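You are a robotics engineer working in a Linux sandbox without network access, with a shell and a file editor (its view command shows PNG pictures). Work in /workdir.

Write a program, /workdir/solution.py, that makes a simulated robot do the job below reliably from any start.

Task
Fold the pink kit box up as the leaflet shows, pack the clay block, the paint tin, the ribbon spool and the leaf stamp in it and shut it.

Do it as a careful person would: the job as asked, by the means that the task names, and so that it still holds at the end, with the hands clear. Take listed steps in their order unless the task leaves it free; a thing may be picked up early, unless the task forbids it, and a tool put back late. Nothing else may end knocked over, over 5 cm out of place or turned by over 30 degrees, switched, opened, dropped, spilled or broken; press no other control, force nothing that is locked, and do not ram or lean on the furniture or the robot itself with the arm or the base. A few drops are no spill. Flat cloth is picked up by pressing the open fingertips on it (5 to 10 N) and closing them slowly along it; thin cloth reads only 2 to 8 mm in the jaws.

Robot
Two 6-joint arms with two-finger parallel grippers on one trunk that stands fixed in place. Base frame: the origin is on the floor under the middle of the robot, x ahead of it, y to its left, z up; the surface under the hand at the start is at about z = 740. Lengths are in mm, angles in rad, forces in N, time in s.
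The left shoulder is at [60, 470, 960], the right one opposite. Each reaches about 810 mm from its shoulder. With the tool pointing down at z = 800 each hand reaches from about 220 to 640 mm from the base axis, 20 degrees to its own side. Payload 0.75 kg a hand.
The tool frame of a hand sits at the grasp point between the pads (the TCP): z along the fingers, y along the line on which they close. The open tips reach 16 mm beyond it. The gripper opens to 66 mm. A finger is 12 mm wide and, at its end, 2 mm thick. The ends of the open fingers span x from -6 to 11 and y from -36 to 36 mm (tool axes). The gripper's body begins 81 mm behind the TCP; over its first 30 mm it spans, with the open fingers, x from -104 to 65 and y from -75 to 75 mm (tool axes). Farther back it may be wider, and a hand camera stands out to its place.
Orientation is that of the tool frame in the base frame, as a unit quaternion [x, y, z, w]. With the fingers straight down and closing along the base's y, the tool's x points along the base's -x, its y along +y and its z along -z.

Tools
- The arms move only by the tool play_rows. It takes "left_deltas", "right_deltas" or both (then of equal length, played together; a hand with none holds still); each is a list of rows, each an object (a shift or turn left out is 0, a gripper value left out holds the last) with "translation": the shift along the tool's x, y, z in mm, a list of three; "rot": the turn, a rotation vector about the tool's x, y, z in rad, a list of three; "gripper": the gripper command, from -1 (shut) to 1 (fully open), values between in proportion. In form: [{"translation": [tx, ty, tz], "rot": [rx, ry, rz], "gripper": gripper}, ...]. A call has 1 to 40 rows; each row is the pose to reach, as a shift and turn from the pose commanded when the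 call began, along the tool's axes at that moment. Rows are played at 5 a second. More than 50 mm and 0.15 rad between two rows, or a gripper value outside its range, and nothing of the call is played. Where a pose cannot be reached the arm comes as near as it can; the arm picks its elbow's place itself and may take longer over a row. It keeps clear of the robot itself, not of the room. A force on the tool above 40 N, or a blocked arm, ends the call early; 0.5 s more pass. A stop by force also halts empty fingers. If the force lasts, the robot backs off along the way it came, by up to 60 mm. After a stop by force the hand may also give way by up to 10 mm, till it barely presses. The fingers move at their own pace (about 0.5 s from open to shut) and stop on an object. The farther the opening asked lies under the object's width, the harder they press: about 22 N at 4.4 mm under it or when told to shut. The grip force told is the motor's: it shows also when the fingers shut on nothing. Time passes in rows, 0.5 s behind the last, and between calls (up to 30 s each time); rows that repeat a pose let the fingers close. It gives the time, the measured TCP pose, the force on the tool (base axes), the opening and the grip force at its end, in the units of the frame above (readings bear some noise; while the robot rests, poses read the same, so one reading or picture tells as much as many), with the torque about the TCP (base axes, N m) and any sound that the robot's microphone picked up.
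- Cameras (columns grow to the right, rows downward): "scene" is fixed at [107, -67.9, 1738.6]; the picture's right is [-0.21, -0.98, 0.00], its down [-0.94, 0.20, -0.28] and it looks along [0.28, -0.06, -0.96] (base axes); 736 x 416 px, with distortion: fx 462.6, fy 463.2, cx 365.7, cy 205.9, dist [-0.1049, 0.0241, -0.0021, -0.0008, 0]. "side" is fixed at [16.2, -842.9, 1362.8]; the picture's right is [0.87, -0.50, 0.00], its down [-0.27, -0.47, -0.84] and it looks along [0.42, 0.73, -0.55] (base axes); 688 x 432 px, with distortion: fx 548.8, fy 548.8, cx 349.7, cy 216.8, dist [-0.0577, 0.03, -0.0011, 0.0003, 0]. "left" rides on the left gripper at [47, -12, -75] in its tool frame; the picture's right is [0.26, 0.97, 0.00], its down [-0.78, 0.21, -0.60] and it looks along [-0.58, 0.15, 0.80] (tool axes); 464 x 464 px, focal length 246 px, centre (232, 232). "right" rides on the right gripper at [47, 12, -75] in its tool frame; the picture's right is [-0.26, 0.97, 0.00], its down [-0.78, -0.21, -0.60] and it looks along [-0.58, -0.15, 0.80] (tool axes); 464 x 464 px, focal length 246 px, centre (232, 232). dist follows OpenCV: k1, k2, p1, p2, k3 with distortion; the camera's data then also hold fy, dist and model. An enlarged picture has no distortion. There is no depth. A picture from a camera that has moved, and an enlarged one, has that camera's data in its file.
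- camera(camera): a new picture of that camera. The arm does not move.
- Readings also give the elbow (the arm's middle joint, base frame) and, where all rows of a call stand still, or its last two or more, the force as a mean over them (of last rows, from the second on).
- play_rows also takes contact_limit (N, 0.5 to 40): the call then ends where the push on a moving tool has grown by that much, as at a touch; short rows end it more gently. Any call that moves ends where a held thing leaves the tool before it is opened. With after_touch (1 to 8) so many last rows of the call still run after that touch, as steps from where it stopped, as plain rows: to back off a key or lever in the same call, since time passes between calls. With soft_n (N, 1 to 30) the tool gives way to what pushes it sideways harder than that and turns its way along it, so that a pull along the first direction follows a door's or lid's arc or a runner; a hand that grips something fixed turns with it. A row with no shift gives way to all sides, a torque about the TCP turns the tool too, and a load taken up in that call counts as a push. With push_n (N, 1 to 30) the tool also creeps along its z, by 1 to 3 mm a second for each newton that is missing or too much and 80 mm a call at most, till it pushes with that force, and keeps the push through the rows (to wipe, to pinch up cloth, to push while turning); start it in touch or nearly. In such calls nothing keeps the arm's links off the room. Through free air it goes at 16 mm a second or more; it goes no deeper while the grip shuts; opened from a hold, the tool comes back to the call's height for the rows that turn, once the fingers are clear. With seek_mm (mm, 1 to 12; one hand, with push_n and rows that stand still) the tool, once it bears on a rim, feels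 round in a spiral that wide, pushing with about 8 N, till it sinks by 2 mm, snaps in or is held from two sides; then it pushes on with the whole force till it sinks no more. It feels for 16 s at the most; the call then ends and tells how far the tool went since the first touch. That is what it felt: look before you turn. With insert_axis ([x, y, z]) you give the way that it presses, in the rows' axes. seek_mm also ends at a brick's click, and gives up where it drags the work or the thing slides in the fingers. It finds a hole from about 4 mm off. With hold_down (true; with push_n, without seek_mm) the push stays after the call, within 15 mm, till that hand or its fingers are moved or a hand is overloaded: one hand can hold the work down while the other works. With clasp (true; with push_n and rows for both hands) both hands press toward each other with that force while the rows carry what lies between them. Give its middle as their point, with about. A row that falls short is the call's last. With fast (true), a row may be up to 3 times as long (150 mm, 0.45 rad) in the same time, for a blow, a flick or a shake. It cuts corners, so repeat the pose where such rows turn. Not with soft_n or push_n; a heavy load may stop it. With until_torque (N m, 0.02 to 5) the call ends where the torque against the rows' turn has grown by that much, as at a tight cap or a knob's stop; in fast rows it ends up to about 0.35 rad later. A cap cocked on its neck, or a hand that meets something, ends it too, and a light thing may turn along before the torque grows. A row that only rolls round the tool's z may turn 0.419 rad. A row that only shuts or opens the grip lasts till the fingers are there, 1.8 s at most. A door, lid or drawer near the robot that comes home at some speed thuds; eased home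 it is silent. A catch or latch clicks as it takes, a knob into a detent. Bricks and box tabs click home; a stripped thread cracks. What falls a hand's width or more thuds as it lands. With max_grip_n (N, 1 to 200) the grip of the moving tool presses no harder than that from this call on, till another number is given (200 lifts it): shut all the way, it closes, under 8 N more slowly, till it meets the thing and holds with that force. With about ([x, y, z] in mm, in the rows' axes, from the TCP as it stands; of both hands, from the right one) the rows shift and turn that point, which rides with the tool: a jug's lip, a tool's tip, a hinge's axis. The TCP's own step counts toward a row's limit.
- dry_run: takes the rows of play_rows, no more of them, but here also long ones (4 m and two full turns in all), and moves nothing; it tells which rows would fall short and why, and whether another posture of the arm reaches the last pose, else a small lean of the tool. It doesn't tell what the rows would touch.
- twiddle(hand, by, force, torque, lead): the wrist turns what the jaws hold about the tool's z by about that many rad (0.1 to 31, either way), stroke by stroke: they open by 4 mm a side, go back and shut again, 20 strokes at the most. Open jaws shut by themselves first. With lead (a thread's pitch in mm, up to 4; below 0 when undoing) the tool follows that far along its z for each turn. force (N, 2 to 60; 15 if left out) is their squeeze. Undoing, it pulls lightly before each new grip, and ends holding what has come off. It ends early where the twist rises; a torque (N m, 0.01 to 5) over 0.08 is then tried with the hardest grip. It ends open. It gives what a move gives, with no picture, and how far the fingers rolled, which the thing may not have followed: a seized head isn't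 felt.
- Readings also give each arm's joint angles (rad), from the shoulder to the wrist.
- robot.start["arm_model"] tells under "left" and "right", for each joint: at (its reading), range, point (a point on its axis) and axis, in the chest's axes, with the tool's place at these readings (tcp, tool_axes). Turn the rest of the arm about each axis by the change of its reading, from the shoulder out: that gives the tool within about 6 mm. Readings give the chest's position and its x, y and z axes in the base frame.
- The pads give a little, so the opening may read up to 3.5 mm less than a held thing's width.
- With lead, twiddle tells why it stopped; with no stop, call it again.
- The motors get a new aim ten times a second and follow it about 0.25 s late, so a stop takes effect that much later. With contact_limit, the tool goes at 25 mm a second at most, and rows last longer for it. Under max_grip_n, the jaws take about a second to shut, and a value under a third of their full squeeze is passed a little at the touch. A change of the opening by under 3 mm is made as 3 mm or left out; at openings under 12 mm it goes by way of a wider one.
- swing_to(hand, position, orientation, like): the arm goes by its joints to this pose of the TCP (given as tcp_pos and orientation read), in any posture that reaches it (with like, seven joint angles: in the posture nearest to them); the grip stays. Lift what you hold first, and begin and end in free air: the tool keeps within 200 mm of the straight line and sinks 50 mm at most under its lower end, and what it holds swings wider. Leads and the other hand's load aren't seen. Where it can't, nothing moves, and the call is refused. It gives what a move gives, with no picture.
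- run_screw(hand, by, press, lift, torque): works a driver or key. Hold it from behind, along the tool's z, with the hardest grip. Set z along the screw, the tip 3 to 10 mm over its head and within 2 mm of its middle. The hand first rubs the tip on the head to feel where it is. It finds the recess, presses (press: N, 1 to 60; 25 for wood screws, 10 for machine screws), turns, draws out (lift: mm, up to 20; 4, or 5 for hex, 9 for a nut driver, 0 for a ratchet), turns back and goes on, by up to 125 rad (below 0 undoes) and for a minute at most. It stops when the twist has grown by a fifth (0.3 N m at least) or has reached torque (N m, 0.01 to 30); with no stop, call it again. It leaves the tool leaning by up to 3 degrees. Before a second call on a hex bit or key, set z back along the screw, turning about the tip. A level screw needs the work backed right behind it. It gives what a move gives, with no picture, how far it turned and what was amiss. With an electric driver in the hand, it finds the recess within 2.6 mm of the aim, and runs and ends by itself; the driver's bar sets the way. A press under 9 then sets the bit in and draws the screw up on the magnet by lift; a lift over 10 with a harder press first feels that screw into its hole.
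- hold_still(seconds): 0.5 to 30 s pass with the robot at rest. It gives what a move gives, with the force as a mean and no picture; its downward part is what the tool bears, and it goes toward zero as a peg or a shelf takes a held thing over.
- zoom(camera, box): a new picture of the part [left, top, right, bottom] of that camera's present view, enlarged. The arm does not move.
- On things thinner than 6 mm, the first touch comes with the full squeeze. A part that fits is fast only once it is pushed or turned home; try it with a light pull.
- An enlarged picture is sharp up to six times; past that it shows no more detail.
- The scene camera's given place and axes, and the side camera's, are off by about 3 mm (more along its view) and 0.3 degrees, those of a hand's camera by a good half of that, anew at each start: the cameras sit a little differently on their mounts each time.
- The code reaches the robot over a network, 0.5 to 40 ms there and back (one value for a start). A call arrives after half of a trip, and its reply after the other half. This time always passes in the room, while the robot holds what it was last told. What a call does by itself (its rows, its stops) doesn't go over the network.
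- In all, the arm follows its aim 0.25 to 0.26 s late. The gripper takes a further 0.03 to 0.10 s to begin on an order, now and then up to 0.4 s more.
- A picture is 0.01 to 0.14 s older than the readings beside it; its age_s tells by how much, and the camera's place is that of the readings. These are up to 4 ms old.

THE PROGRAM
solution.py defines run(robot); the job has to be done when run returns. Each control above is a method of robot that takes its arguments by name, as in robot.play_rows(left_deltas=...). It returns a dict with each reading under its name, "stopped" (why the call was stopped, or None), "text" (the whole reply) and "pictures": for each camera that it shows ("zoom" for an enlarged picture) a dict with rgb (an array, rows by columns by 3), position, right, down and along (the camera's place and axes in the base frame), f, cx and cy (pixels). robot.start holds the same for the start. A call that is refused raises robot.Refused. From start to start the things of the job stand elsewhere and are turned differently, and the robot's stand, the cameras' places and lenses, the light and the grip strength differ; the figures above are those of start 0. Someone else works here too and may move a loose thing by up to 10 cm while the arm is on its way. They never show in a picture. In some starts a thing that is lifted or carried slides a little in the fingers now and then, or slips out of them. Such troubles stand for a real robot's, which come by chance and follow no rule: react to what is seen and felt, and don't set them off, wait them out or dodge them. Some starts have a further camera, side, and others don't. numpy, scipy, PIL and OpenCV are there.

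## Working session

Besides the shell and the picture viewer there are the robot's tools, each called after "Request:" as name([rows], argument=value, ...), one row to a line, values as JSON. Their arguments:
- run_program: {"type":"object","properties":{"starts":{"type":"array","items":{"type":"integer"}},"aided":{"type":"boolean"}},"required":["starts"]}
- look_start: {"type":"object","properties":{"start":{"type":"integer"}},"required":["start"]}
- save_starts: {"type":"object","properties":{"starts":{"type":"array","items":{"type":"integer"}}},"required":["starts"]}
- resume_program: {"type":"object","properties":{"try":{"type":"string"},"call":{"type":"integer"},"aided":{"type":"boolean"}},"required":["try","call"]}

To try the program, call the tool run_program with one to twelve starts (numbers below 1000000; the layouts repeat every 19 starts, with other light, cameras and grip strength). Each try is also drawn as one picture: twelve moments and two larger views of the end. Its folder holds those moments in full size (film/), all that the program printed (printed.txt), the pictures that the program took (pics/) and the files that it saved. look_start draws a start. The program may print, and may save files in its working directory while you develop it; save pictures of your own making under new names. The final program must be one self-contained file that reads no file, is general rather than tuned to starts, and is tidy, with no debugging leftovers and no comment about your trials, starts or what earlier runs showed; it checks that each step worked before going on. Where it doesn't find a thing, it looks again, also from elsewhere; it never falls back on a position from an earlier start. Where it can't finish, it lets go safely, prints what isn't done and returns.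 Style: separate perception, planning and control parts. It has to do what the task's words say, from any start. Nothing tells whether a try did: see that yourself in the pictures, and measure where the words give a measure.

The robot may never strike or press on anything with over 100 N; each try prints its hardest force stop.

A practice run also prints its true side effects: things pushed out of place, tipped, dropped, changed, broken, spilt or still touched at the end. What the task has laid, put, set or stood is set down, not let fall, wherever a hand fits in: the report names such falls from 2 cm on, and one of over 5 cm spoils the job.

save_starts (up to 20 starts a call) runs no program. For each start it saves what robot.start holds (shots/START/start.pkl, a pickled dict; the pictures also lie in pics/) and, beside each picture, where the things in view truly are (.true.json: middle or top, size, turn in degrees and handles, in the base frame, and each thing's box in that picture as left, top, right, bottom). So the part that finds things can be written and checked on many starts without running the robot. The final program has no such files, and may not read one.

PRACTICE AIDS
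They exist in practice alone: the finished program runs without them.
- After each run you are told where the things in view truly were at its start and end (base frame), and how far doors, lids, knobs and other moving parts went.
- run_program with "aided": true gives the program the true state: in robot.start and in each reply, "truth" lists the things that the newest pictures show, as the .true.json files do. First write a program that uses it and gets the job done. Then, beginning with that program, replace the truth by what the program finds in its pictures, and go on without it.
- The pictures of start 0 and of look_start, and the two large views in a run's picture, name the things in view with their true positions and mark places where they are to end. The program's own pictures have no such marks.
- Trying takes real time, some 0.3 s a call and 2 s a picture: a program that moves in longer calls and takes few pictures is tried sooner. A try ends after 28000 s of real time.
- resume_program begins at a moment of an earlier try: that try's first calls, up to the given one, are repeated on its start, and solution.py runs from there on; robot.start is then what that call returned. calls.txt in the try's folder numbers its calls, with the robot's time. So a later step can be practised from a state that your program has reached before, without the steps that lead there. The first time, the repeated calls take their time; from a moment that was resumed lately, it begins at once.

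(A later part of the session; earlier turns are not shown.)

```bash
cd /workdir && cat src/1_geometry.py
```

```text
"""Fold the pink kit box, pack the four things in it and shut it.

Parts: geometry (arms, hands, box), perception, control, planning, the job.
Lengths are in mm and forces in N; hinge angles and leans are in degrees.
"""
import contextlib
import copy
import itertools
from collections import namedtuple
from functools import partial

import cv2
import numpy as np
from scipy import ndimage
from scipy.spatial import cKDTree
from scipy.spatial.distance import cdist
from scipy.spatial.transform import Rotation

# ======================================================================== geometry

UP = np.array([0.0, 0.0, 1.0])
NO_FORCE, NOTHING = np.zeros(3), np.zeros((0, 3))
TABLE_Z = 740.0
ALONG, ACROSS = np.array([[1.0, 1.0, 0.0], [1.0, -1.0, 0.0]]) / np.sqrt(2)  # the table's own axes
TABLE_EDGE, WALL = 145.0, 628.0  # across the table to its left edge, and along it to the wall behind
CHEST = 170.0                    # how far the robot's chest plate stands out over the table
LEAFLET_LEAN = np.radians(25)
HANDS = ("left", "right")
OTHER = {"left": "right", "right": "left"}


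class Trouble(Exception):
    """A step did not work."""


class NoRoom(Trouble):
    """No plan for a step is within reach and clear of things."""


class Slipped(Trouble):
    """What was between the fingers has left them."""


def unit(v):
    v = np.asarray(v, float)
    return v / np.linalg.norm(v)


def spin(rotvec):
    return cv2.Rodrigues(np.asarray(rotvec, float))[0]


def turn(axis, degrees):
    return spin(np.asarray(axis, float) * np.radians(degrees))


def rotvec(R):
    return Rotation.from_matrix(R).as_rotvec()


def heading(degrees):
    return np.array([np.cos(np.radians(degrees)), np.sin(np.radians(degrees)), 0.0])


def steps(first, last, most):
    """Evenly spaced values after `first` up to `last`, at most `most` apart."""
    return np.linspace(first, last, max(1, int(np.ceil(abs(last - first) / most))) + 1)[1:]


def on_table(along, across, height=0.0):
    return along * ALONG + across * ACROSS + (TABLE_Z + height) * UP


# ---- arms: shoulder swivel, shoulder, elbow and a three-axis wrist

SHOULDER = {"left": np.array([60.0, 470.0, 960.0]), "right": np.array([60.0, -470.0, 960.0])}
MIRROR = {"left": -1.0, "right": 1.0}
UPPER_ARM = np.array([59.55, 0.0, 300.0])
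FOREARM, WRIST_TO_TCP = 300.0, 200.0
TOOL_IN_FLANGE = np.array([[0.0, 0.0, 1.0], [0.0, 1.0, 0.0], [-1.0, 0.0, 0.0]])
JOINT_LOW = np.array([-3.0, -1.75, 0.45, -2.6, 0.2, -2.95])
JOINT_HIGH = np.array([3.0, 1.17, 3.0, 2.6, 2.1, 2.95])
TIP = np.array([3.0, 0.0, 16.0])  # midway between the fingertips, in tool axes
OPEN = 66.0

Posture = namedtuple("Posture", "tcp R jacobian elbow wrist")


def forward(hand, q):
    m, shoulder = MIRROR[hand], SHOULDER[hand]
    R1 = spin([0, 0, m * q[0]])
    R2 = R1 @ spin([0, q[1], 0])
    R3 = R2 @ spin([0, q[2] - np.pi / 2, 0])
    R4 = R3 @ spin([m * q[3], 0, 0])
    R5 = R4 @ spin([0, q[4], 0])
    R = R5 @ spin([m * q[5], 0, 0]) @ TOOL_IN_FLANGE
    elbow = shoulder + R2 @ UPPER_ARM
    wrist = elbow + FOREARM * R3[:, 0]
    tcp = wrist + WRIST_TO_TCP * R[:, 2]
    axes = np.array([m * UP, R1[:, 1], R1[:, 1], m * R3[:, 0], R4[:, 1], m * R5[:, 0]])
    arms = tcp - np.array([shoulder, shoulder, elbow, wrist, wrist, wrist])
    return Posture(tcp, R, np.vstack([np.cross(axes, arms).T, axes.T]), elbow, wrist)


def inverse(hand, tcp, R):
    """The elbow-up joint angles for a pose of the tool, or None beyond reach."""
    m, upper = MIRROR[hand], np.linalg.norm(UPPER_ARM)
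    bend = np.arctan2(UPPER_ARM[0], UPPER_ARM[2])
    d = tcp - WRIST_TO_TCP * R[:, 2] - SHOULDER[hand]
    span, swivel = np.linalg.norm(d), np.arctan2(d[1], d[0])
    if not 50 < span < upper + FOREARM:
        return None
    q2 = (np.arctan2(np.hypot(d[0], d[1]), d[2]) - bend
          - np.arccos((upper ** 2 + span ** 2 - FOREARM ** 2) / (2 * upper * span)))
    q3 = np.pi + bend - np.arccos((upper ** 2 + FOREARM ** 2 - span ** 2) / (2 * upper * FOREARM))
    M = (spin([0, 0, swivel]) @ spin([0, q2 + q3 - np.pi / 2, 0])).T @ R @ TOOL_IN_FLANGE.T
    return np.array([m * swivel, q2, q3, m * np.arctan2(M[1, 0], -M[2, 0]),
                     np.arccos(np.clip(M[0, 0], -1, 1)), m * np.arctan2(M[0, 1], M[0, 2])])


def comfortable(q):
    return q is not None and bool(np.all(q > JOINT_LOW) and np.all(q < JOINT_HIGH))


def tool_axes(closing, pitch=0.0, lean=0.0, flip=1):
    """A hand whose fingers close along the level direction `closing`.

    Pitch makes the fingers point that way, lean tips them about the closing line,
    and flip chooses the side of the hand camera.
    """
    side = np.cross(closing, UP)
    y = turn(side, pitch) @ closing
    z = turn(y, lean) @ turn(side, pitch) @ -UP
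    return np.column_stack([np.cross(flip * y, z), flip * y, z])


# ---- the hand and forearm as spheres (x, y, z, radius), for keeping clear of things

FINGER_BALLS = np.array([[3, 1.5, 12, 4], [3, 4, 0, 7], [2, 8, -18, 12], [13, 14, -42, 14],
                         [-13, 14, -42, 14], [14, 14, -62, 14], [-14, 14, -62, 14]], float)
BODY_BALLS = np.array([[0, -54, -90, 25], [0, -20, -92, 28], [0, 20, -92, 28], [0, 54, -90, 25],
                       [47, 0, -84, 22], [-45, 0, -112, 24], [-82, 0, -115, 30],
                       [0, 0, -125, 40], [0, 0, -165, 38], [0, 0, -200, 42]], float)


def balls(hand, q, gap):
    """Centres and radii of the spheres; the fingers' come first."""
    posture = forward(hand, q)
    finger = FINGER_BALLS + [0, gap / 2, 0, 0]
    local = np.vstack([finger, finger * [1, -1, 1, 1], BODY_BALLS])
    forearm = np.linspace(posture.wrist, posture.elbow, 7)[1:]
    return (np.vstack([posture.tcp + local[:, :3] @ posture.R.T, forearm]),
            np.r_[local[:, 3], np.full(len(forearm), 38.0)])


# ---- the box. In its own axes u runs to the front wall and v to the left of that.

CARD = 2.8
SIGN = {"+": 1, "-": -1}  # marks the panels on the left and on the right
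Panel = namedtuple("Panel", "parent hinge outward outline")


def box_panels():
    def across(half):
        return half + [(u, -v) for u, v in half[::-1]]

    def panel(parent, hinge, outward, outline):
        return Panel(parent, np.array([*hinge, CARD / 2]), np.array([*outward, 0.0]), np.array(outline, float))

    panels = {
        "base": panel(None, (0, 0), (1, 0), across([(91.5, 86.5), (-91.5, 86.5)])),
        "front": panel("base", (91.5, 0), (1, 0), across([(140, 88), (98, 88), (91.5, 86.5)])),
        "top": panel("front", (140, 0), (1, 0), across([(147, 84.5), (140, 84.5)])),
        "inner": panel("top", (147, 0), (1, 0), across([(193, 29.5), (196, 31.5), (196, 62), (193, 64),
                                                        (193, 81), (147, 84)])),
        "back": panel("base", (-91.5, 0), (-1, 0), across([(-91.5, 86.5), (-140, 86.5)])),
        "lid": panel("back", (-140, 0), (-1, 0), across([(-140, 83), (-312.5, 83)])),
        "flap": panel("lid", (-312.5, 0), (-1, 0), across([(-312.5, 80), (-352.5, 68)])),
    }
    pairs = [
        ("side", "base", (0, 86.5), (0, 1), [(-88.5, 86.5), (88.5, 86.5), (88.5, 134.5), (-88.5, 134.5)]),
        ("front ear", "side", (88.5, 110), (1, 0),
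         [(88.5, 90), (148.5, 90), (148.5, 123), (128, 133), (88.5, 133)]),
        ("back ear", "side", (-88.5, 110), (-1, 0),
         [(-88.5, 90), (-88.5, 133), (-123.5, 133), (-143.5, 123), (-143.5, 90)]),
        ("wing", "lid", (-226, 82.5), (0, 1), [(-146, 82.5), (-147, 91), (-152, 99), (-162, 108), (-176, 117),
                                               (-190, 123.5), (-290, 124), (-306, 82.5)]),
    ]
    for (name, parent, hinge, outward, outline), (mark, sign) in itertools.product(pairs, SIGN.items()):
        panels[name + mark] = panel(parent + mark if parent == "side" else parent, np.multiply(hinge, (1, sign)),
                                    np.multiply(outward, (1, sign)), np.multiply(outline, (1, sign)))
    return panels


PANELS = box_panels()


class Box:
    """Where the box lies and how far each crease is bent."""

    def __init__(self, x, y, yaw, angles=None):
        self.x, self.y, self.yaw = x, y, yaw
        self.angles = {name: 0.0 for name in PANELS} | (angles or {})
        self.R = turn(UP, yaw)
        self.origin = np.array([x, y, TABLE_Z])
        self.u, self.v = self.R[:, 0], self.R[:, 1]

    def bent(self, angles):
        return Box(self.x, self.y, self.yaw, self.angles | angles)

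    def moved(self, x, y, yaw):
        return Box(x, y, yaw, self.angles)

    def at(self, u, v, z=0.0):
        return self.origin + self.R @ [u, v, z]

    def local(self, points):
        return (points - self.origin) @ self.R

    def frames(self):
        """For each panel (R, t), which take a point of the flat blank to the room."""
        frames = {}
        for name, panel in PANELS.items():
            R, t = frames.get(panel.parent, (self.R, self.origin))
            bend = turn([panel.outward[1], -panel.outward[0], 0], self.angles[name])
            frames[name] = (R @ bend, t + R @ (panel.hinge - bend @ panel.hinge))
        return frames

    def outlines(self):
        return {name: np.c_[PANELS[name].outline, np.full(len(PANELS[name].outline), CARD / 2)] @ R.T + t
                for name, (R, t) in self.frames().items()}

    def crease(self, name):
        """The middle of a panel's hinge, the way out of it when flat, and the way that it folds."""
        panel = PANELS[name]
        R, t = self.frames()[panel.parent]
        return R @ panel.hinge + t, R @ panel.outward, R[:, 2]

    def floor(self, point):
        """The level on which a thing lies here: the card or the table."""
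        cloud = self.cloud()
        flat = cloud[cloud[:, 2] < TABLE_Z + CARD]
        return TABLE_Z + CARD * (cdist([point[:2]], flat[:, :2]).min() < 8)

    def room_left(self, thing):
        """How far a thing stays inside the part of the tray that the lid's wings and flap leave free."""
        u, v, _ = self.local(thing.cloud()).T
        return min(u.min() + 87, 73 - u.max(), 80 - np.abs(v).max())

    def cloud(self):
        return np.vstack([SURFACES[name] @ R.T + t for name, (R, t) in self.frames().items()])


def box_on_table(along, across, yaw, folds=None):
    return Box(*on_table(along, across)[:2], yaw, folds)


def twist_to(box, goal):
    return (goal.yaw - box.yaw + 180) % 360 - 180


def between(box, goal, part):
    return box.moved(*(box.origin + part * (goal.origin - box.origin))[:2], box.yaw + part * twist_to(box, goal))


def surface_samples(outline, spacing=9.0):
    low, high = outline.min(0), outline.max(0)
    grid = itertools.product(*(np.r_[a, steps(a, b, spacing)] for a, b in zip(low, high)))
    polygon = outline.astype(np.float32)
    return np.array([(u, v, CARD / 2) for u, v in grid if cv2.pointPolygonTest(polygon, (u, v), True) > -4])


SURFACES = {name: surface_samples(panel.outline) for name, panel in PANELS.items()}

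# ---- the things to pack: size, the grip that each takes, and its top as patches of colour.
# A patch is (shape, length, width, sideways offset, colour as a multiple of the table's).

WHITE, BLUE, YELLOW = (2.3, 2.0, 2.3), (0.72, 0.8, 1.4), (2.4, 1.7, 0.3)
Kind = namedtuple("Kind", "size round grip patches")
KINDS = {
    "clay block": Kind((75, 50, 18), False, 6, [("box", 75, 50, 0, WHITE), ("box", 75, 9, 20.5, BLUE)]),
    "paint tin": Kind((46, 46, 19), True, 12, [("oval", 46, 46, 0, BLUE), ("oval", 35, 35, 0, WHITE)]),
    "ribbon spool": Kind((52, 52, 18), True, 8, [("oval", 52, 52, 0, WHITE), ("oval", 48, 48, 0, YELLOW)]),
    "leaf stamp": Kind((50, 34, 19), False, 12, [("box", 50, 34, 0, (2.0, 1.55, 1.3)),
                                                 ("oval", 37, 20, 0, (0.9, 1.2, 0.85))]),
}


class Thing(namedtuple("Thing", "name foot yaw")):
    """One of the things to pack; foot is the middle of its underside."""

    @property
    def kind(self):
        return KINDS[self.name]

    @property
    def radius(self):
        length, width, _ = self.kind.size
        return (length if self.kind.round else np.hypot(length, width)) / 2

    def cloud(self):
        length, width, height = self.kind.size
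        angles = np.linspace(0, 2 * np.pi, 32, endpoint=False)
        rim = np.c_[np.cos(angles), np.sin(angles)]
        if not self.kind.round:
            rim /= np.abs(rim).max(1, keepdims=True)
        local = np.vstack([np.c_[rim * scale * [length / 2, width / 2], np.full(len(rim), z)]
                           for scale, z in ((1, 3), (1, height / 2), (1, height), (0.5, height))])
        return self.foot + local @ turn(UP, self.yaw).T
```

```bash
cd /workdir && cat src/3_belief.py src/4_control.py
```

```text
def table_grid(middle, reach, spacing, z):
    """A square of points at the level z; rows run along x and columns along y."""
    offsets = np.arange(-round(reach / spacing), round(reach / spacing) + 1) * spacing
    return np.stack(np.meshgrid(middle[0] + offsets, middle[1] + offsets, [z], indexing="ij"), -1)[:, :, 0]


TABLE_MIDDLE = on_table(250, 380)


def find_box(view, box):
    """Search the whole table for a box that is folded like this one."""
    spacing, half = 4.0, 95
    grid = table_grid(TABLE_MIDDLE, 620, spacing, TABLE_Z)
    evidence = view.sample(view.pink.astype(np.float32) - view.green, grid)
    best = (-np.inf, box)
    for yaw in range(0, 360, 4):
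        shape = np.zeros((2 * half + 1,) * 2, np.float32)
        for outline in box.moved(box.x, box.y, yaw).outlines().values():
            shadow = view.origin + (outline - view.origin) * (TABLE_Z - view.origin[2]) / (outline - view.origin)[:, 2:]
            cv2.fillPoly(shape, [np.round((shadow - box.origin)[:, 1::-1] / spacing + half).astype(np.int32)], 1.0)
        _, score, _, (column, row) = cv2.minMaxLoc(cv2.matchTemplate(evidence, shape, cv2.TM_CCORR))
        if score > best[0]:
            best = (score, box.moved(*grid[row + half, column + half, :2], yaw))
    return best[1]


# ---- the things and the leaflet in a picture

PINK = (2.37, 1.52, 1.9)  # the card's colour as a multiple of the table's
LIKE = 0.75               # the likeness from which a thing counts as found


def balanced(view):
    """The picture's colours as multiples of the table's, with the pink card made to look like table."""
    if view.green.sum() + view.pink.sum() < 2000:
        raise Trouble("a picture shows neither the table nor the box")
    colours = view.smooth / np.median(np.vstack([view.smooth[view.green], view.smooth[view.pink] / PINK]), 0)
    colours[view.pink] = 1.0
    colours[colours.max(2) < 0.8] = 0.8
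    return colours.astype(np.float32)


def drawing(kind, yaw, spacing):
    """A thing's top, with a strip of table around it."""
    local = table_grid((0, 0), np.hypot(*kind.size[:2]) / 2 + 4 - 3 * kind.round, spacing, 0.0) @ turn(UP, yaw)
    picture = np.ones(local.shape, np.float32)
    for shape, length, width, offset, colour in kind.patches:
        x, y = np.abs(local[..., 0]), np.abs(local[..., 1] - offset)
        outside = (np.maximum(x - length / 2, y - width / 2) if shape == "box"
                   else (np.hypot(x / length, y / width) - 0.5) * width)
        cover = np.clip(0.5 - outside / max(spacing, 2), 0, 1)[..., None]
        picture += cover * (colour - picture)
    return picture


def find_thing(view, name, middle, reach, floor):
    """The best likeness of a thing within reach of a point, and how like it is, up to 1."""
    kind, colours = KINDS[name], balanced(view)
    yaws = np.arange(0, 360, 12)
    for spacing in (3.0, 1.0):
        grid = table_grid(middle, reach + max(kind.size), spacing, floor + kind.size[2])
        top_view, found = view.sample(colours, grid, outside=1.0), []
        for yaw in [0] if kind.round else yaws:
            pattern = drawing(kind, yaw, spacing)
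            scores = cv2.matchTemplate(top_view, pattern, cv2.TM_CCOEFF_NORMED)
            gain = cv2.matchTemplate(top_view, pattern, cv2.TM_CCOEFF) / (pattern.var((0, 1)).sum() * len(pattern) ** 2)
            _, score, _, (column, row) = cv2.minMaxLoc(scores * np.clip(gain / 0.45, 0, 1))
            found.append((score, yaw, *grid[row + len(pattern) // 2, column + len(pattern) // 2, :2]))
        score, yaw, *middle = max(found)
        reach, yaws = 0, yaw + np.arange(-10, 11, 2)
    return Thing(name, np.array([*middle, floor]), yaw), score


def find_leaflet(view):
    """Points on the leaflet, which leans back from its foot line; none where it is not seen."""
    grid = table_grid(TABLE_MIDDLE, 520, 4.0, TABLE_Z)
    colours = view.sample(balanced(view), grid)
    paper = (colours.min(2) > 1.35) & (grid @ ALONG < WALL - 40) & (grid @ ACROSS > TABLE_EDGE + 200)
    labels, count = ndimage.label(ndimage.binary_opening(ndimage.binary_fill_holes(paper), iterations=2))
    sizes = np.bincount(labels.ravel(), minlength=2)
    if count == 0 or sizes[1:].max() < 1000:
        return NOTHING
    shadow = grid[labels == 1 + sizes[1:].argmax()]
    backs = [turn(UP, angle) @ ACROSS for angle in np.arange(-30, 30.5, 0.5)]
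    back = max(backs, key=lambda way: np.sum(shadow @ way < np.min(shadow @ way) + 16))
    foot = shadow[shadow @ back < np.min(shadow @ back) + 16]
    side = np.cross(UP, back)
    corner = TABLE_Z * UP + np.min(foot @ back) * back + np.max(foot @ side) * side
    rise = np.cos(LEAFLET_LEAN) * UP + np.sin(LEAFLET_LEAN) * back
    return np.array([corner - a * side + b * rise for a in range(-6, 430, 12) for b in range(0, 301, 12)])


# ---- what all pictures so far have shown

def hand_error(hand, q, faults):
    """How a hand truly stands against its reading: a shift, and a turn about the TCP.

    The faults are the joints' zero offsets, the sag of shoulder and elbow, and a fixed shift and turn.
    """
    read = forward(hand, q)
    sag = -faults[6:8] * read.jacobian[2, 1:3] / 500
    true = forward(hand, q + faults[:6] + np.r_[0, sag, 0, 0, 0])
    return np.r_[true.tcp - read.tcp, rotvec(true.R @ read.R.T)] + faults[8:]


class Belief:
    """One Gaussian over the arms' faults, the cameras' mounts, and the box's place and folds."""

    ARM = np.r_[np.radians([1.3, 0.6, 0.6, 4, 1.5, 4, 0.4, 0.4]), 3, 3, 3, np.radians([0.4] * 3)]
    HAND_MOUNT = np.r_[1.8, 1.8, 1.8, np.radians([0.2] * 3)]
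    SCENE_MOUNT = np.r_[3, 3, 6, np.radians([0.3] * 3)]
    NOISE = {"scene": np.r_[0.5, 0.5, 0.5, np.radians([0.02] * 3)],
             **dict.fromkeys(HANDS, np.r_[0.8, 0.8, 0.8, np.radians([0.15] * 3)])}

    def __init__(self):
        spreads = {"left": self.ARM, "right": self.ARM, "left camera": self.HAND_MOUNT,
                   "right camera": self.HAND_MOUNT, "scene camera": self.SCENE_MOUNT,
                   "box": np.ones(3), **{name: [0.2] for name in PANELS}}
        ends = np.cumsum([len(spread) for spread in spreads.values()])
        self.index = {key: np.arange(end - len(spread), end) for (key, spread), end in zip(spreads.items(), ends)}
        self.mean = np.zeros(ends[-1])
        self.cov = np.diag(np.concatenate(list(spreads.values())) ** 2)

    def reset(self, key, value, spread):
        index = self.index[key]
        self.mean[index] = value
        self.cov[index], self.cov[:, index] = 0.0, 0.0
        self.cov[index, index] = np.square(spread)

    def loosen(self, key, spread):
        self.cov[self.index[key], self.index[key]] += np.square(spread)

    def spread(self, key):
        return np.sqrt(self.cov[self.index[key], self.index[key]])

    @property
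    def box(self):
        return Box(*self.mean[self.index["box"]], {name: self.mean[self.index[name][0]] for name in PANELS})

    def hand_error(self, hand, q):
        return hand_error(hand, q, self.mean[self.index[hand]])

    def camera_error(self, camera, q, state):
        mount = state[self.index[camera + " camera"]]
        if camera not in HANDS:
            return mount
        return hand_error(camera, q, state[self.index[camera]]) + (mount.reshape(2, 3) @ forward(camera, q).R.T).ravel()

    def corrected(self, shot):
        return shot.view.shifted(shot.pivot, self.camera_error(shot.camera, shot.q, self.mean))

    def observe(self, shot):
        """Learn from the box's outline in a picture, if that fits. Gives the fit."""
        loose = [name for name in PANELS if self.spread(name)[0] > 0.5]
        index = np.concatenate([self.index[key] for key in ["box"] + loose])

        def unknowns(state):
            return np.r_[self.camera_error(shot.camera, shot.q, state), state[index]]

        expected, angles = unknowns(self.mean), self.box.angles
        H = np.column_stack([(unknowns(self.mean + step) - expected) / 1e-4 for step in np.eye(len(self.mean)) * 1e-4])
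        prior = H @ self.cov @ H.T + np.diag(np.r_[self.NOISE[shot.camera], [0.01] * 3, [0.7] * len(loose)] ** 2)

        def place(values):
            values = expected + values
            return Box(*values[6:9], angles | dict(zip(loose, values[9:]))), shot.view.shifted(shot.pivot, values[:6])

        fit = fit_outline(shot.view, place, prior)
        if fit.good:
            gain = self.cov @ H.T @ np.linalg.inv(prior)
            self.mean += gain @ fit.values
            self.cov -= gain @ (prior - np.linalg.inv(np.linalg.inv(prior) + fit.information)) @ gain.T
        return fit

    def choose(self, shots, guesses):
        """Go on with the guess about the folds that explains the pictures best, the first of equal ones.

        Says whether the box fitted in all the pictures.
        """
        trials = []
        for folds in guesses:
            trial = copy.deepcopy(self)
            for name, angle in folds.items():
                trial.reset(name, angle, 12)
            fitted = [trial.observe(shot).good for shot in shots]
            cost = sum(np.log(misfit(trial.corrected(shot), trial.box) + 100) for shot in shots)
            trials.append((cost + 0.03 * bool(trials), all(fitted), trial))
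        _, fitted, trial = min(trials, key=lambda entry: entry[0])
        self.mean, self.cov = trial.mean, trial.cov
        return fitted


Shot = namedtuple("Shot", "camera view q pivot")  # a view, with the joints and TCP as read if it is a hand's


class Scene:
    """What is known of the table: the box, the four things and the leaflet."""

    def __init__(self):
        self.belief, self.things, self.leaflet = Belief(), {}, NOTHING
        self.expect(Box(*TABLE_MIDDLE[:2], 0), 0.1)

    @property
    def box(self):
        return self.belief.box

    def expect(self, box, spread):
        self.belief.reset("box", [box.x, box.y, box.yaw], [spread, spread, spread / 3])

    def obstacles(self, without=None):
        return np.vstack([self.leaflet] + [thing.cloud() for name, thing in self.things.items() if name != without])

    def take_in(self, shot, guesses):
        """Learn from a picture of the whole table. Says whether the box was found."""
        for _ in range(2):
            if self.belief.choose([shot], guesses):
                view = self.belief.corrected(shot)
                if not len(self.leaflet):
                    self.leaflet = find_leaflet(view)
                self.note_things(view, TABLE_MIDDLE, 400)
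                return True
            self.expect(find_box(self.belief.corrected(shot), self.box), 8)
        return False

    def note_things(self, view, middle, reach):
        """Find each thing where it was, or else within reach of a point. One that is hidden keeps its place."""
        lost = [name for name in KINDS if name not in self.things]
        for name, thing in list(self.things.items()):
            seen, likeness = find_thing(view, name, thing.foot, 9, thing.foot[2])
            if likeness > LIKE:
                self.things[name] = seen
                continue
            lost.append(name)
            if view.sample(view.pink | view.green, thing.cloud()).mean() > 0.7:
                del self.things[name]
        for seen, likeness in sorted((find_thing(view, name, middle, reach, TABLE_Z) for name in lost), key=lambda f: -f[1]):
            others = [thing for name, thing in self.things.items() if name != seen.name]
            if likeness > LIKE and all(np.linalg.norm(seen.foot - other.foot) > 30 for other in others):
                self.things[seen.name] = seen._replace(foot=np.r_[seen.foot[:2], self.box.floor(seen.foot)])

    def shows(self, shot, folds):
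        """Whether a picture shows these creases bent about so far, rather than lying as they did."""
        view, box = self.belief.corrected(shot), self.box

        def least(parts):
            return min(misfit(view, box.bent({name: box.angles[name] + part * (angle - box.angles[name])
                                              for name, angle in folds.items()})) for part in parts)

        return least((0.6, 0.8, 1.0, 1.2)) < 1.05 * least((0.0, 0.15, 0.3))

# ========================================================================= control

STIFFNESS = np.array([190, 350, 280, 65, 120, 50.0])  # of the joints, N m / rad
BRACING = 0.5                                        # the share of a push that the other hand takes
LOAD_FRICTION = 0.7                                  # the share of a load by which a lifting shoulder's friction grows
MOST_LEAD = 15.0                                     # how far a hand aims beyond its way at the most
ROW_SHIFT, ROW_TURN = 42.0, 0.13                     # the most that one row moves

# A place for the fingertips, with the force that they are to exert there, the row length on the way
# to it, the directions in which they must truly get there, those in which they feel for the work,
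# and the folds that the hand's camera must show there. A Row is the same in joint angles.
Way = namedtuple("Way", "tip R gap push step firm feel folds", defaults=(NO_FORCE, ROW_SHIFT, (), (), None))
EVERY_WAY = tuple(np.eye(3))
Row = namedtuple("Row", "q gap push planted", defaults=(False,))


def friction_band(q):
    """How far each joint's command must lead it, when moving back and when moving forth."""
    reach = UPPER_ARM[0] * np.cos(q[1]) + UPPER_ARM[2] * np.sin(q[1]) + FOREARM * np.sin(q[1] + q[2])
    return (np.array([-4, -9 - 0.077 * reach, -16, -5, -6.5, -6]) / 1000,
            np.array([3, -4, 3.5, 5, 6.5, 6]) / 1000)


class Arm:
    """One arm: its readings, their errors, and the commands that make up for soft joints."""

    def __init__(self, hand, belief, reply):
        self.hand, self.belief = hand, belief
        self.read(reply)
        self.aim = Row(self.q, OPEN, NO_FORCE)
        self.lose_track()

    def read(self, reply):
        self.q = np.delete(reply[self.hand + "_joint angles"], 2)
        self.tcp = np.array(reply[self.hand + "_tcp_pos"])
        self.R = Rotation.from_quat(reply[self.hand + "_orientation"]).as_matrix()
        self.gap = reply[self.hand + "_finger_gap"]

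    def lose_track(self):
        """A stop has set the command to about where the arm reads."""
        self.loaded, self.lead = self.q, np.zeros(6)
        self.aim = Row(self.q, self.aim.gap, NO_FORCE)
        self.tracked = False

    def corrected(self, q, tcp, R):
        error = self.belief.hand_error(self.hand, q)
        R = spin(error[3:]) @ R
        return tcp + error[:3] + R @ TIP, R

    @property
    def tip(self):
        """Where the fingertips truly are."""
        return self.corrected(self.q, self.tcp, self.R)[0]

    @property
    def goal(self):
        """Where the fingertips were last sent."""
        return Way(*self.corrected(self.aim.q, *forward(self.hand, self.aim.q)[:2]), self.aim.gap, self.aim.push)

    def joints(self, tip, R):
        """The joint readings at which the hand truly has this pose."""
        q = inverse(self.hand, tip - R @ TIP, R)
        for _ in range(2):
            if q is not None:
                error = self.belief.hand_error(self.hand, q)
                q = inverse(self.hand, tip - R @ TIP - error[:3], spin(-error[3:]) @ R)
        if q is None:
            raise Trouble(f"the {self.hand} hand cannot reach {np.round(tip)}")
        return q

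    def spheres(self, rows):
        """Centres and radii of the spheres that hold the hand and forearm, for each row."""
        faults = self.belief.mean[self.belief.index[self.hand]]
        centres, radii = zip(*(balls(self.hand, row.q + faults[:6], row.gap) for row in rows))
        return np.array(centres) + faults[8:11], np.array(radii)

    def line(self, ways, start=None):
        """Rows that lead the fingertips along straight lines through the ways."""
        rows, last = [], start or self.goal
        for way in ways:
            twist = rotvec(last.R.T @ way.R)
            count = int(max(1, np.ceil(np.linalg.norm(way.tip - last.tip) / way.step),
                            np.ceil(np.linalg.norm(twist) / ROW_TURN), np.ceil(abs(way.gap - last.gap) / 22),
                            np.ceil(np.linalg.norm(way.push - last.push) / 5)))
            for part in np.arange(1, count + 1) / count:
                q = self.joints(last.tip + part * (way.tip - last.tip), last.R @ spin(part * twist))
                rows.append(Row(q, last.gap + part * (way.gap - last.gap), last.push + part * (way.push - last.push)))
            last = way
        return rows

    def sweep(self, start, end, gap):
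        """Rows that turn all joints evenly from one posture to another."""
        poses = [forward(self.hand, q) for q in np.linspace(start, end, 9)]
        pace = max(max(np.linalg.norm(b.tcp - a.tcp) / ROW_SHIFT, np.linalg.norm(rotvec(a.R.T @ b.R)) / ROW_TURN)
                   for a, b in zip(poses, poses[1:]))
        return [Row(q, gap, NO_FORCE) for q in np.linspace(start, end, int(8 * pace) + 2)[1:]]

    def commands(self, rows):
        """Joint commands, with the gap as a seventh value, led by what friction and the push will cost."""
        commands = [np.r_[self.loaded + self.lead, self.aim.gap]]
        for row in rows:
            posture = forward(self.hand, row.q)
            wrench = np.r_[row.push, np.cross(posture.R @ TIP, row.push)]
            loaded = row.q + posture.jacobian.T @ wrench / 1000 / STIFFNESS
            low, high = friction_band(row.q)
            low[1] = min(low[1] + LOAD_FRICTION * (loaded[1] - row.q[1]), high[1] - 0.01)
            moving = np.clip((loaded - self.loaded) / 0.002, -1, 1) * (not row.planted)
            self.lead = np.clip(self.lead + np.abs(moving) * (np.where(moving > 0, high, low) - self.lead), low, high)
            self.aim, self.loaded = row, loaded
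            commands.append(np.r_[loaded + self.lead, row.gap])
        return np.array(commands)

    def strides(self, commands):
        """The step between each two commands, as a share of the longest row allowed."""
        poses = [forward(self.hand, command) for command in commands]
        return [max(np.linalg.norm(b.tcp - a.tcp) / 48, np.linalg.norm(rotvec(a.R.T @ b.R)) / 0.144)
                for a, b in zip(poses, poses[1:])]

    def deltas(self, commands):
        """All commands after the first, as rows for play_rows."""
        origin, *poses = (forward(self.hand, command) for command in commands)
        return [{"translation": (origin.R.T @ (pose.tcp - origin.tcp)).tolist(),
                 "rot": rotvec(origin.R.T @ pose.R).tolist(),
                 "gripper": float(np.clip(2 * command[6] / OPEN - 1, -1, 1))}
                for pose, command in zip(poses, commands[1:])]


class Rig:
    """Both arms and the cameras."""

    def __init__(self, robot, belief):
        self.robot = robot
        self.arms = {hand: Arm(hand, belief, robot.start) for hand in HANDS}
        self.clicks = 0

    def take(self, reply):
        self.clicks += sum(line.count("click") for line in reply["text"].splitlines() if line.startswith("heard"))
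        for arm in self.arms.values():
            arm.read(reply)
        return reply

    def play(self, paths, **options):
        """Play rows for one hand or both."""
        count = max(map(len, paths.values()))
        commands = {hand: self.arms[hand].commands(rows + rows[-1:] * (count - len(rows)))
                    for hand, rows in paths.items()}
        splits = np.ceil(np.max([self.arms[hand].strides(commands[hand]) for hand in paths], 0) + 1e-6)
        moments = np.concatenate([[0]] + [steps(i, i + 1, 1 / split + 1e-9) for i, split in enumerate(splits)])
        for first in range(0, len(moments) - 1, 40):
            deltas = {hand + "_deltas": self.arms[hand].deltas(np.column_stack(
                [np.interp(moments[first:first + 41], range(count + 1), column) for column in commands[hand].T]))
                for hand in paths}
            try:
                reply = self.take(self.robot.play_rows(**deltas, **options))
                fault = reply["stopped"] or ("out of reach" in reply["text"] and "a pose was out of reach")
            except self.robot.Refused as refusal:
                fault = str(refusal)
            if fault:
                for hand in paths:
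                    self.arms[hand].lose_track()
                raise (Slipped if "left the tool" in fault else Trouble)(f"a move ended early: {fault}")

    def move(self, ways, **options):
        """Lead the fingertips of one hand or both along straight lines."""
        self.play({hand: self.arms[hand].line(path) for hand, path in ways.items()}, **options)

    def stroke(self, hand, ways, holder=None, shows=None):
        """One hand makes a stroke while the other, if it holds the work down, braces against it.

        The hand aims beyond its firm ways by as much as it takes to get there.
        shows(shot, folds) judges the pictures that are taken on the way.
        """
        arm, bracing = self.arms[hand], self.arms[holder or OTHER[hand]]
        hold, held_at = bracing.aim._replace(push=bracing.aim.push * UP, planted=True), bracing.tip
        lead, beyond = np.zeros(3), np.zeros(3)

        def send(path):
            rows = arm.line([way._replace(tip=way.tip + beyond + lead * bool(way.firm)) for way in path])
            holding = [hold._replace(push=hold.push - BRACING * row.push * [1, 1, 0]) for row in rows]
            self.play({hand: rows, holder: holding} if holder else {hand: rows})

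        while ways:
            count = next((i + 1 for i, way in enumerate(ways) if way.firm or way.feel or way.folds), len(ways))
            path, last, ways = ways[:count], ways[count - 1], ways[count:]
            lead = lead * (count == 1)
            for _ in range(3):
                try:
                    send(path)
                except Slipped:
                    if count > 1:
                        raise
                    continue
                miss = last.tip + beyond + (bracing.tip - held_at) * [1, 1, 0] - arm.tip
                miss = sum((axis * (miss @ axis) for axis in last.firm), np.zeros(3))
                lead, path = np.clip(lead + 0.6 * np.clip(miss, -8, 8), -MOST_LEAD, MOST_LEAD), [last]
                if np.linalg.norm(miss) < (4 if ways and ways[0].firm else 2.5):
                    break
            for direction in last.feel:
                beyond, held_at = direction * np.clip((arm.tip - last.tip) @ direction, 0, 7), bracing.tip
            if last.folds and not shows(self.shoot(hand), last.folds):
                raise Trouble(f"the card did not follow the {hand} hand")

    def lift_off(self, *hands, gap=None):
        """The hands ease off, open to the gap if one is given, and rise from the work."""
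        paths = {}
        for hand in hands:
            arm = self.arms[hand]
            there = arm.goal._replace(tip=arm.tip, push=NO_FORCE)
            opened = there._replace(gap=gap or there.gap)
            rise = max(TABLE_Z + 74 - there.tip[2], 20) * UP
            paths[hand] = [there, opened, opened, opened._replace(tip=there.tip + rise, step=20)]
        self.move(paths, max_grip_n=200)

    def regain_track(self, hand):
        """Give the arm an absolute command, from which later rows can be reckoned. Needs free air."""
        arm = self.arms[hand]
        low, high = friction_band(arm.q)
        q = arm.q + (low + high) / 2
        pose = forward(hand, q)
        self.take(self.robot.swing_to(hand=hand, position=pose.tcp.tolist(),
                                      orientation=Rotation.from_matrix(pose.R).as_quat().tolist(),
                                      like=np.insert(q, 2, 0.0).tolist()))
        arm.lead = np.clip(q - arm.q, low, high)
        arm.loaded = q - arm.lead
        arm.aim, arm.tracked = Row(arm.loaded, arm.aim.gap, NO_FORCE), True

    def shoot(self, camera):
        view = View(self.robot.camera(camera=camera)["pictures"][camera])
        if camera in HANDS:
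            return Shot(camera, view, self.arms[camera].q, self.arms[camera].tcp)
        return Shot(camera, view, None, view.origin)
```

```bash
cd /workdir && cat src/6_job.py
```

```text
# ========================================================================= the job

ATTEMPTS = 4
GAP_SLACK = 6  # how far the opening may read from the width of a thing that is held
ROLLED = TRAY | {"top": 75, "inner": 104}
UNROLLED = [WALLS_UP | {"front": 49, "top": 55, "inner": 34}, WALLS_UP | {"front": 44, "top": 20, "inner": 8}]

# act() does a step once. outcomes are the folds that it may leave, the wanted ones first, and
# done() tells whether it is finished. The folds in `settles` are then known without looking.
Step = namedtuple("Step", "task act outcomes done attempts settles", defaults=(ATTEMPTS, {}))


class Job:
    def __init__(self, robot):
        self.scene = Scene()
        self.rig = Rig(robot, self.scene.belief)
        self.arms = self.rig.arms
        self.back_raised = False

    @property
    def box(self):
        return self.scene.box

    def steps(self):
        """The leaflet's steps, with the packing before the last."""
        def fold(task, place, work, name, angles, least, **more):
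            return Step(task, partial(self.fold, place, work), [{name: angle} for angle in angles],
                        lambda: self.box.angles[name] > least, **more)

        def back_ear(task, place, mark):
            name = "back ear" + mark
            return fold(task, place, back_ear_work(mark), name, (92, 30), 60, settles={name: 92})

        lifts = variants(lid_lift_ways, (-250, -235), (25, 15), ["right"], last=60)
        return [
            fold("raising the right-hand wall", SIDES_PLACE, side_work("-"), "side-", (64, 8, 35), 52),
            fold("raising the left-hand wall", SIDES_PLACE, side_work("+"), "side+", (64, 8, 35), 52),
            fold("folding the right-hand front ear", SIDES_PLACE, front_ear_work("-"), "front ear-", (70, 35), 55),
            fold("folding the left-hand front ear", SIDES_PLACE, front_ear_work("+"), "front ear+", (70, 35), 55),
            fold("raising the front wall", FRONT_PLACE, front_work(), "front", (44, 8), 30),
            Step("rolling the front wall over", self.lock_front, [ROLLED] + UNROLLED, self.tray_locked, 7, TRAY),
            back_ear("folding the right-hand back ear", FRONT_PLACE, "-"),
            back_ear("folding the left-hand back ear", BACK_PLACE, "+"),
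            fold("folding the left-hand wing", BACK_PLACE, wing_work("+"), "wing+", (88, 8, 50), 83),
            fold("folding the right-hand wing", BACK_PLACE, wing_work("-"), "wing-", (88, 8, 50), 83),
            fold("folding the flap", BACK_PLACE, flap_work(), "flap", (88, 8, 50), 76),
            Step("lifting the lid", partial(self.fold, PACK_PLACE, lid_work(lifts, 60)),
                 [{"back": LIFTED_REST, "lid": -2}], lambda: self.box.angles["back"] + self.box.angles["lid"] > 6),
            Step("raising the back wall", self.raise_back, [{"back": BACK_REST, "lid": -2}], lambda: self.back_raised),
            Step("packing the things", self.pack_next, [], lambda: not self.unpacked(), 14),
            Step("shutting the lid", self.shut_lid,
                 [{"back": back, "lid": lid} for back, lid in ((88, 92), (85, 68), (80, 45), (45, 30), (BACK_REST, 0))],
                 lambda: self.box.angles["back"] + self.box.angles["lid"] > 174),
        ]

    def begin(self):
        for hand in HANDS:
            self.rig.regain_track(hand)
        self.survey()
        self.calibrate()

    def carry_out(self, step):
        """Do a step, look whether it worked, and do it again if not."""
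        for _ in range(step.attempts):
            unchanged = [{name: self.box.angles[name] for name in folds} for folds in step.outcomes[:1]]
            guesses = step.outcomes + unchanged
            try:
                step.act()
            except Trouble as trouble:
                print(f"{step.task}: {trouble}")
                guesses = unchanged + step.outcomes
                self.let_go()
            self.review(guesses)
            if step.done():
                for name, angle in step.settles.items():
                    self.scene.belief.reset(name, angle, 0.4)
                return
        raise Trouble(f"{step.task} did not work")

    # ---- looking

    def survey(self, guesses=()):
        """With the hands out of the way, look at the whole table."""
        self.go_home(*HANDS)
        for _ in range(3):
            self.scene.belief.loosen("box", [3, 3, 1.5])
            if self.scene.take_in(self.rig.shoot("scene"), [{}, *guesses]):
                return
        raise Trouble("the box is not to be seen")

    def review(self, guesses):
        """See which of the guesses about the folds is right: first from close by, then from above."""
        near = [hand for hand in HANDS if not self.at_home(hand)]
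        if near:
            self.scene.belief.loosen("box", [4, 4, 2])
            self.scene.belief.choose([self.rig.shoot(hand) for hand in near], guesses or [{}])
        self.survey(guesses)

    def sight(self, hand):
        """A hand takes a close look at the box, which has to lie where it was seen."""
        if not self.scene.belief.observe(self.rig.shoot(hand)).good:
            raise Trouble(f"the {hand} hand does not see the box where it lay")

    def look_from(self, strokes):
        """The corrected shot from the best of these vantages, or None if none is free."""
        for plan in feasible(self.arms, strokes, None, self.room())[:1]:
            self.approach(plan.stroke)
            shot = self.rig.shoot(plan.stroke.hand)
            self.scene.belief.observe(shot)
            return self.scene.belief.corrected(shot)
        return None

    def calibrate(self):
        """Each hand looks at the blank from several sides, which shows the faults of its readings."""
        for hand in HANDS:
            points = [self.box.at(*spot) for spot in ((130, 0), (60, 60), (60, -60), (0, -90))]
            for facing in (-100, -35, 35, 100):
                self.look_from(vantages(hand, points, facing))
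            self.survey()

    def search(self, names):
        """The hands look over the table, part by part, till these things are found."""
        for hand, along, across in (("right", 280, 480), ("left", 480, 240), ("right", 100, 500),
                                    ("left", 450, 390), ("left", 300, 260), ("right", 0, 420)):
            if all(name in self.scene.things for name in names):
                return
            point = on_table(along, across)
            view = self.look_from([stroke for facing in range(-135, 136, 45) for stroke in vantages(hand, [point], facing)])
            if view:
                self.scene.note_things(view, point, 130)
            self.survey()
        if any(name not in self.scene.things for name in names):
            raise Trouble("the " + " or the ".join(names) + " is not to be found")

    # ---- moving the hands

    def room(self, without=None):
        return Room(np.vstack([self.scene.obstacles(without), standing(self.box.cloud())]))

    def travel(self, hand, goal, load=None):
        arm, other, room = self.arms[hand], self.arms[OTHER[hand]], self.room(without=load)
        if not arm.tracked:
            self.rig.regain_track(hand)
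        target = arm.spheres([Row(arm.joints(goal.tip, goal.R), goal.gap, NO_FORCE)])
        rows = apart(target, other.spheres([other.aim])) > 0 and route(arm, goal, room, other, bool(load))
        if not rows and goal is not HOME[hand]:
            self.go_home(other.hand)
            rows = route(arm, goal, room, other, bool(load))
        if not rows:
            raise NoRoom(f"the {hand} hand finds no free way")
        self.rig.play({hand: rows})

    def at_home(self, hand):
        return np.linalg.norm(self.arms[hand].goal.tip - HOME[hand].tip) < 25

    def go_home(self, *hands):
        """If one hand is in the other's way, it goes first."""
        for hand in hands[:-1]:
            with contextlib.suppress(NoRoom):
                self.go_home(hand)
        for hand in reversed(hands):
            if not self.at_home(hand):
                self.travel(hand, HOME[hand])

    def approach(self, *strokes):
        """Bring each hand to the start of its stroke."""
        goals = {stroke.hand: stroke.ways(self.box)[0] for stroke in strokes}
        for _ in range(2):
            for hand, goal in goals.items():
                now = self.arms[hand].goal
                if np.linalg.norm(now.tip - goal.tip) > 1 or np.abs(now.R - goal.R).max() > 0.02:
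                    self.travel(hand, goal)

    def let_go(self):
        """Both hands open a little and rise, the one that holds the work down last."""
        for arm in sorted(self.arms.values(), key=lambda arm: -arm.aim.push[2]):
            if not self.at_home(arm.hand):
                with contextlib.suppress(Trouble):
                    self.rig.lift_off(arm.hand, gap=np.clip(arm.gap + 12, 28, OPEN))

    # ---- moving the things

    def transfer(self, name, targets):
        """Take a thing and set it down on one of the targets, or on the way to one."""
        take, grip, target = plan_transfer(self.arms, self.scene.things[name], targets, self.box, self.scene.obstacles(name))
        thing, box = self.pick_up(name, take, grip), self.box
        try:
            self.travel(take.hand, putting_ways(target, grip)[0], load=name)
            if target.foot[2] > TABLE_Z:
                self.sight(take.hand)
                target = target._replace(foot=self.box.at(*box.local(target.foot)))
        except Slipped:
            raise
        except Trouble:
            target = thing
            self.travel(take.hand, putting_ways(target, grip)[0], load=name)
        self.rig.move({take.hand: putting_ways(target, grip)})
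        self.rig.move({take.hand: leaving_ways(target, grip)}, max_grip_n=200)
        self.scene.things[name] = target

    def pick_up(self, name, take, grip):
        """Gives the thing as it lay."""
        hand, arm, thing = take.hand, self.arms[take.hand], self.scene.things[name]
        self.travel(hand, take.ways(thing)[0])
        seen, likeness = find_thing(self.scene.belief.corrected(self.rig.shoot(hand)), name, thing.foot, 25, thing.foot[2])
        twist = 0 if thing.kind.round else (seen.yaw - thing.yaw + 90) % 180 - 90
        if likeness < 0.6 or abs(twist) > 12 or np.linalg.norm(seen.foot - thing.foot) > 18:
            raise Trouble(f"the {name} is not where it was seen")
        self.scene.things[name] = thing = seen._replace(yaw=thing.yaw + twist)
        ways = take.ways(thing)
        self.rig.move({hand: ways})
        self.rig.play({hand: [arm.aim._replace(gap=0)] * 4}, max_grip_n=thing.kind.grip)
        if abs(arm.gap - grip_width(thing, grip)) > GAP_SLACK:
            raise Trouble(f"the {name} is not in the grip")
        self.rig.move({hand: [ways[-1]._replace(tip=ways[-1].tip + 30 * UP, gap=0, step=15)]})
        return thing

    def packed(self, thing):
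        return self.tray_locked() and self.box.room_left(thing) > 0

    def unpacked(self):
        return [name for name in KINDS if name not in self.scene.things or not self.packed(self.scene.things[name])]

    def pack_next(self):
        name = self.unpacked()[0]
        self.search([name])
        if not lies_at(self.box, PACK_PLACE.box, 20, 8):
            self.bring(PACK_PLACE, around(PACK_PLACE, self.box)[0])
        self.transfer(name, packing_spots(self.scene.things[name], self.box, self.scene.obstacles(name)))

    def clear_the_way(self, place, goal):
        """Set aside the things that lie where the box is going to be moved or folded."""
        self.search(list(KINDS))
        for _ in range(12):
            swept = swept_by(self.box, goal, place)
            in_the_way = [thing for thing in self.scene.things.values()
                          if not self.packed(thing) and gaps_to(swept, thing.cloud()).min() < SWEEP_MARGIN]
            if not in_the_way:
                return
            thing = min(in_the_way, key=lambda thing: thing.foot @ ACROSS)
            try:
                self.transfer(thing.name, parking_spots(thing, swept, self.scene.obstacles(thing.name)))
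            except NoRoom:
                raise
            except Trouble as trouble:
                print(f"setting the {thing.name} aside: {trouble}")
                self.let_go()
            self.survey()
        raise Trouble("the things would not be got out of the way")

    # ---- moving the box

    def bring(self, place, goal):
        for _ in range(4):
            self.clear_the_way(place, goal)
            if self.tray_locked():
                self.tow(goal)
            else:
                self.slide(goal)
            self.survey()
            if lies_at(self.box, goal, 10, 4):
                return
        raise Trouble("the box would not be moved into place")

    def slide(self, goal):
        """Both hands press on the flat card and slide it."""
        strokes = plan_slide(self.arms, self.box, goal, self.room())
        self.approach(*strokes)
        self.sight("left")
        paths = {stroke.hand: stroke.ways(self.box) for stroke in strokes}
        self.rig.move({hand: ways[:3] for hand, ways in paths.items()})
        self.scene.expect(goal, 20)
        self.rig.move(dragged({hand: ways[2:] for hand, ways in paths.items()}))
        self.rig.lift_off(*HANDS)

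    def tow(self, goal):
        """One hand takes the tray by its front wall and draws it along."""
        strokes = [towing(stroke, goal) for stroke in variants(wall_grip_ways, (20, 0, 40, -20, 55, -40))]
        stroke = best(feasible(self.arms, strokes, self.box, Room(self.scene.obstacles())))
        self.approach(stroke)
        self.sight(stroke.hand)
        ways = [way._replace(step=min(way.step, 20)) for way in stroke.ways(self.box)]
        self.scene.expect(goal, 8)
        self.rig.move({stroke.hand: ways})
        self.rig.lift_off(stroke.hand, gap=34)

    # ---- folding

    def get_ready(self, place, work):
        """Bring the box to where there is room for some work, and the hands over it. Gives their strokes."""
        pair = None
        if lies_at(self.box, place.box, 22, 8):
            self.clear_the_way(place, self.box)
            with contextlib.suppress(NoRoom):
                pair = pair_up(self.arms, work, self.box, self.scene.obstacles())
        if not pair:
            self.bring(place, plan_place(self.arms, work, place, self.box, self.scene.leaflet))
            pair = pair_up(self.arms, work, self.box, self.scene.obstacles())
        self.approach(*reversed(pair))
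        self.sight(pair[0].hand)
        return pair

    def fold(self, place, work):
        """One hand holds the card down while the other makes its stroke."""
        stroke, hold = self.get_ready(place, work)
        self.rig.move({hold.hand: hold.ways(self.box)})
        self.rig.stroke(stroke.hand, stroke.ways(self.box), hold.hand, self.scene.shows)
        self.rig.lift_off(hold.hand)

    def tray_locked(self):
        return self.rig.clicks > 0

    def lock_front(self):
        """Roll the front wall over the ears; once it is rolled, press its tabs home."""
        if min(self.box.angles[name] for name in ("front", "side+", "side-")) > 78:
            self.seat_tabs()
            return
        roll, prop = self.get_ready(FRONT_PLACE, roll_work())
        self.sight(prop.hand)
        self.rig.move({prop.hand: prop.ways(self.box)})
        self.rig.stroke(roll.hand, roll.ways(self.box), prop.hand)
        self.rig.lift_off(roll.hand, gap=30)
        self.rig.lift_off(prop.hand, gap=54)

    def seat_tabs(self):
        """Press on the rolled wall till both tabs have clicked."""
        for u, alongs in ((87, (30, 0, -30)), (85, (-40, -20, 0)), (89, (40, 20, 0))):
            strokes = variants(seat_ways, alongs, (0, 12, -12, 24, -24), u=u)
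            stroke = best(feasible(self.arms, strokes, self.box, Room(self.scene.obstacles(), self.box.cloud())))
            self.approach(stroke)
            self.sight(stroke.hand)
            self.rig.stroke(stroke.hand, stroke.ways(self.box))
            if self.rig.clicks > 1:
                return

    def raise_back(self):
        self.fold(PACK_PLACE, lid_work(lid_pushes(back_ways), 90))
        self.back_raised = True

    def shut_lid(self):
        """One hand pushes the lid over, while the other holds the tray and guides the flap into it."""
        push, guide = self.get_ready(PACK_PLACE, shut_work())
        self.sight(guide.hand)
        pushing, guiding = push.ways(self.box), guide.ways(self.box)
        entered = 1 + next(i for i, way in enumerate(pushing) if way.firm)
        self.rig.stroke(guide.hand, guiding[:-3])
        self.rig.stroke(push.hand, pushing[:entered])
        self.rig.stroke(guide.hand, guiding[-3:])
        self.rig.stroke(push.hand, pushing[entered:], guide.hand)
        self.rig.lift_off(guide.hand)


def run(robot):
    job = Job(robot)
    steps_left = job.steps()
    try:
        job.begin()
        while steps_left:
            job.carry_out(steps_left[0])
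            del steps_left[0]
        print("The box is folded, packed and shut.")
    except Trouble as trouble:
        print(f"Stopped: {trouble}. Not done: {', '.join(step.task for step in steps_left)}.")
        job.let_go()
        with contextlib.suppress(Trouble):
            job.go_home(*HANDS)
```

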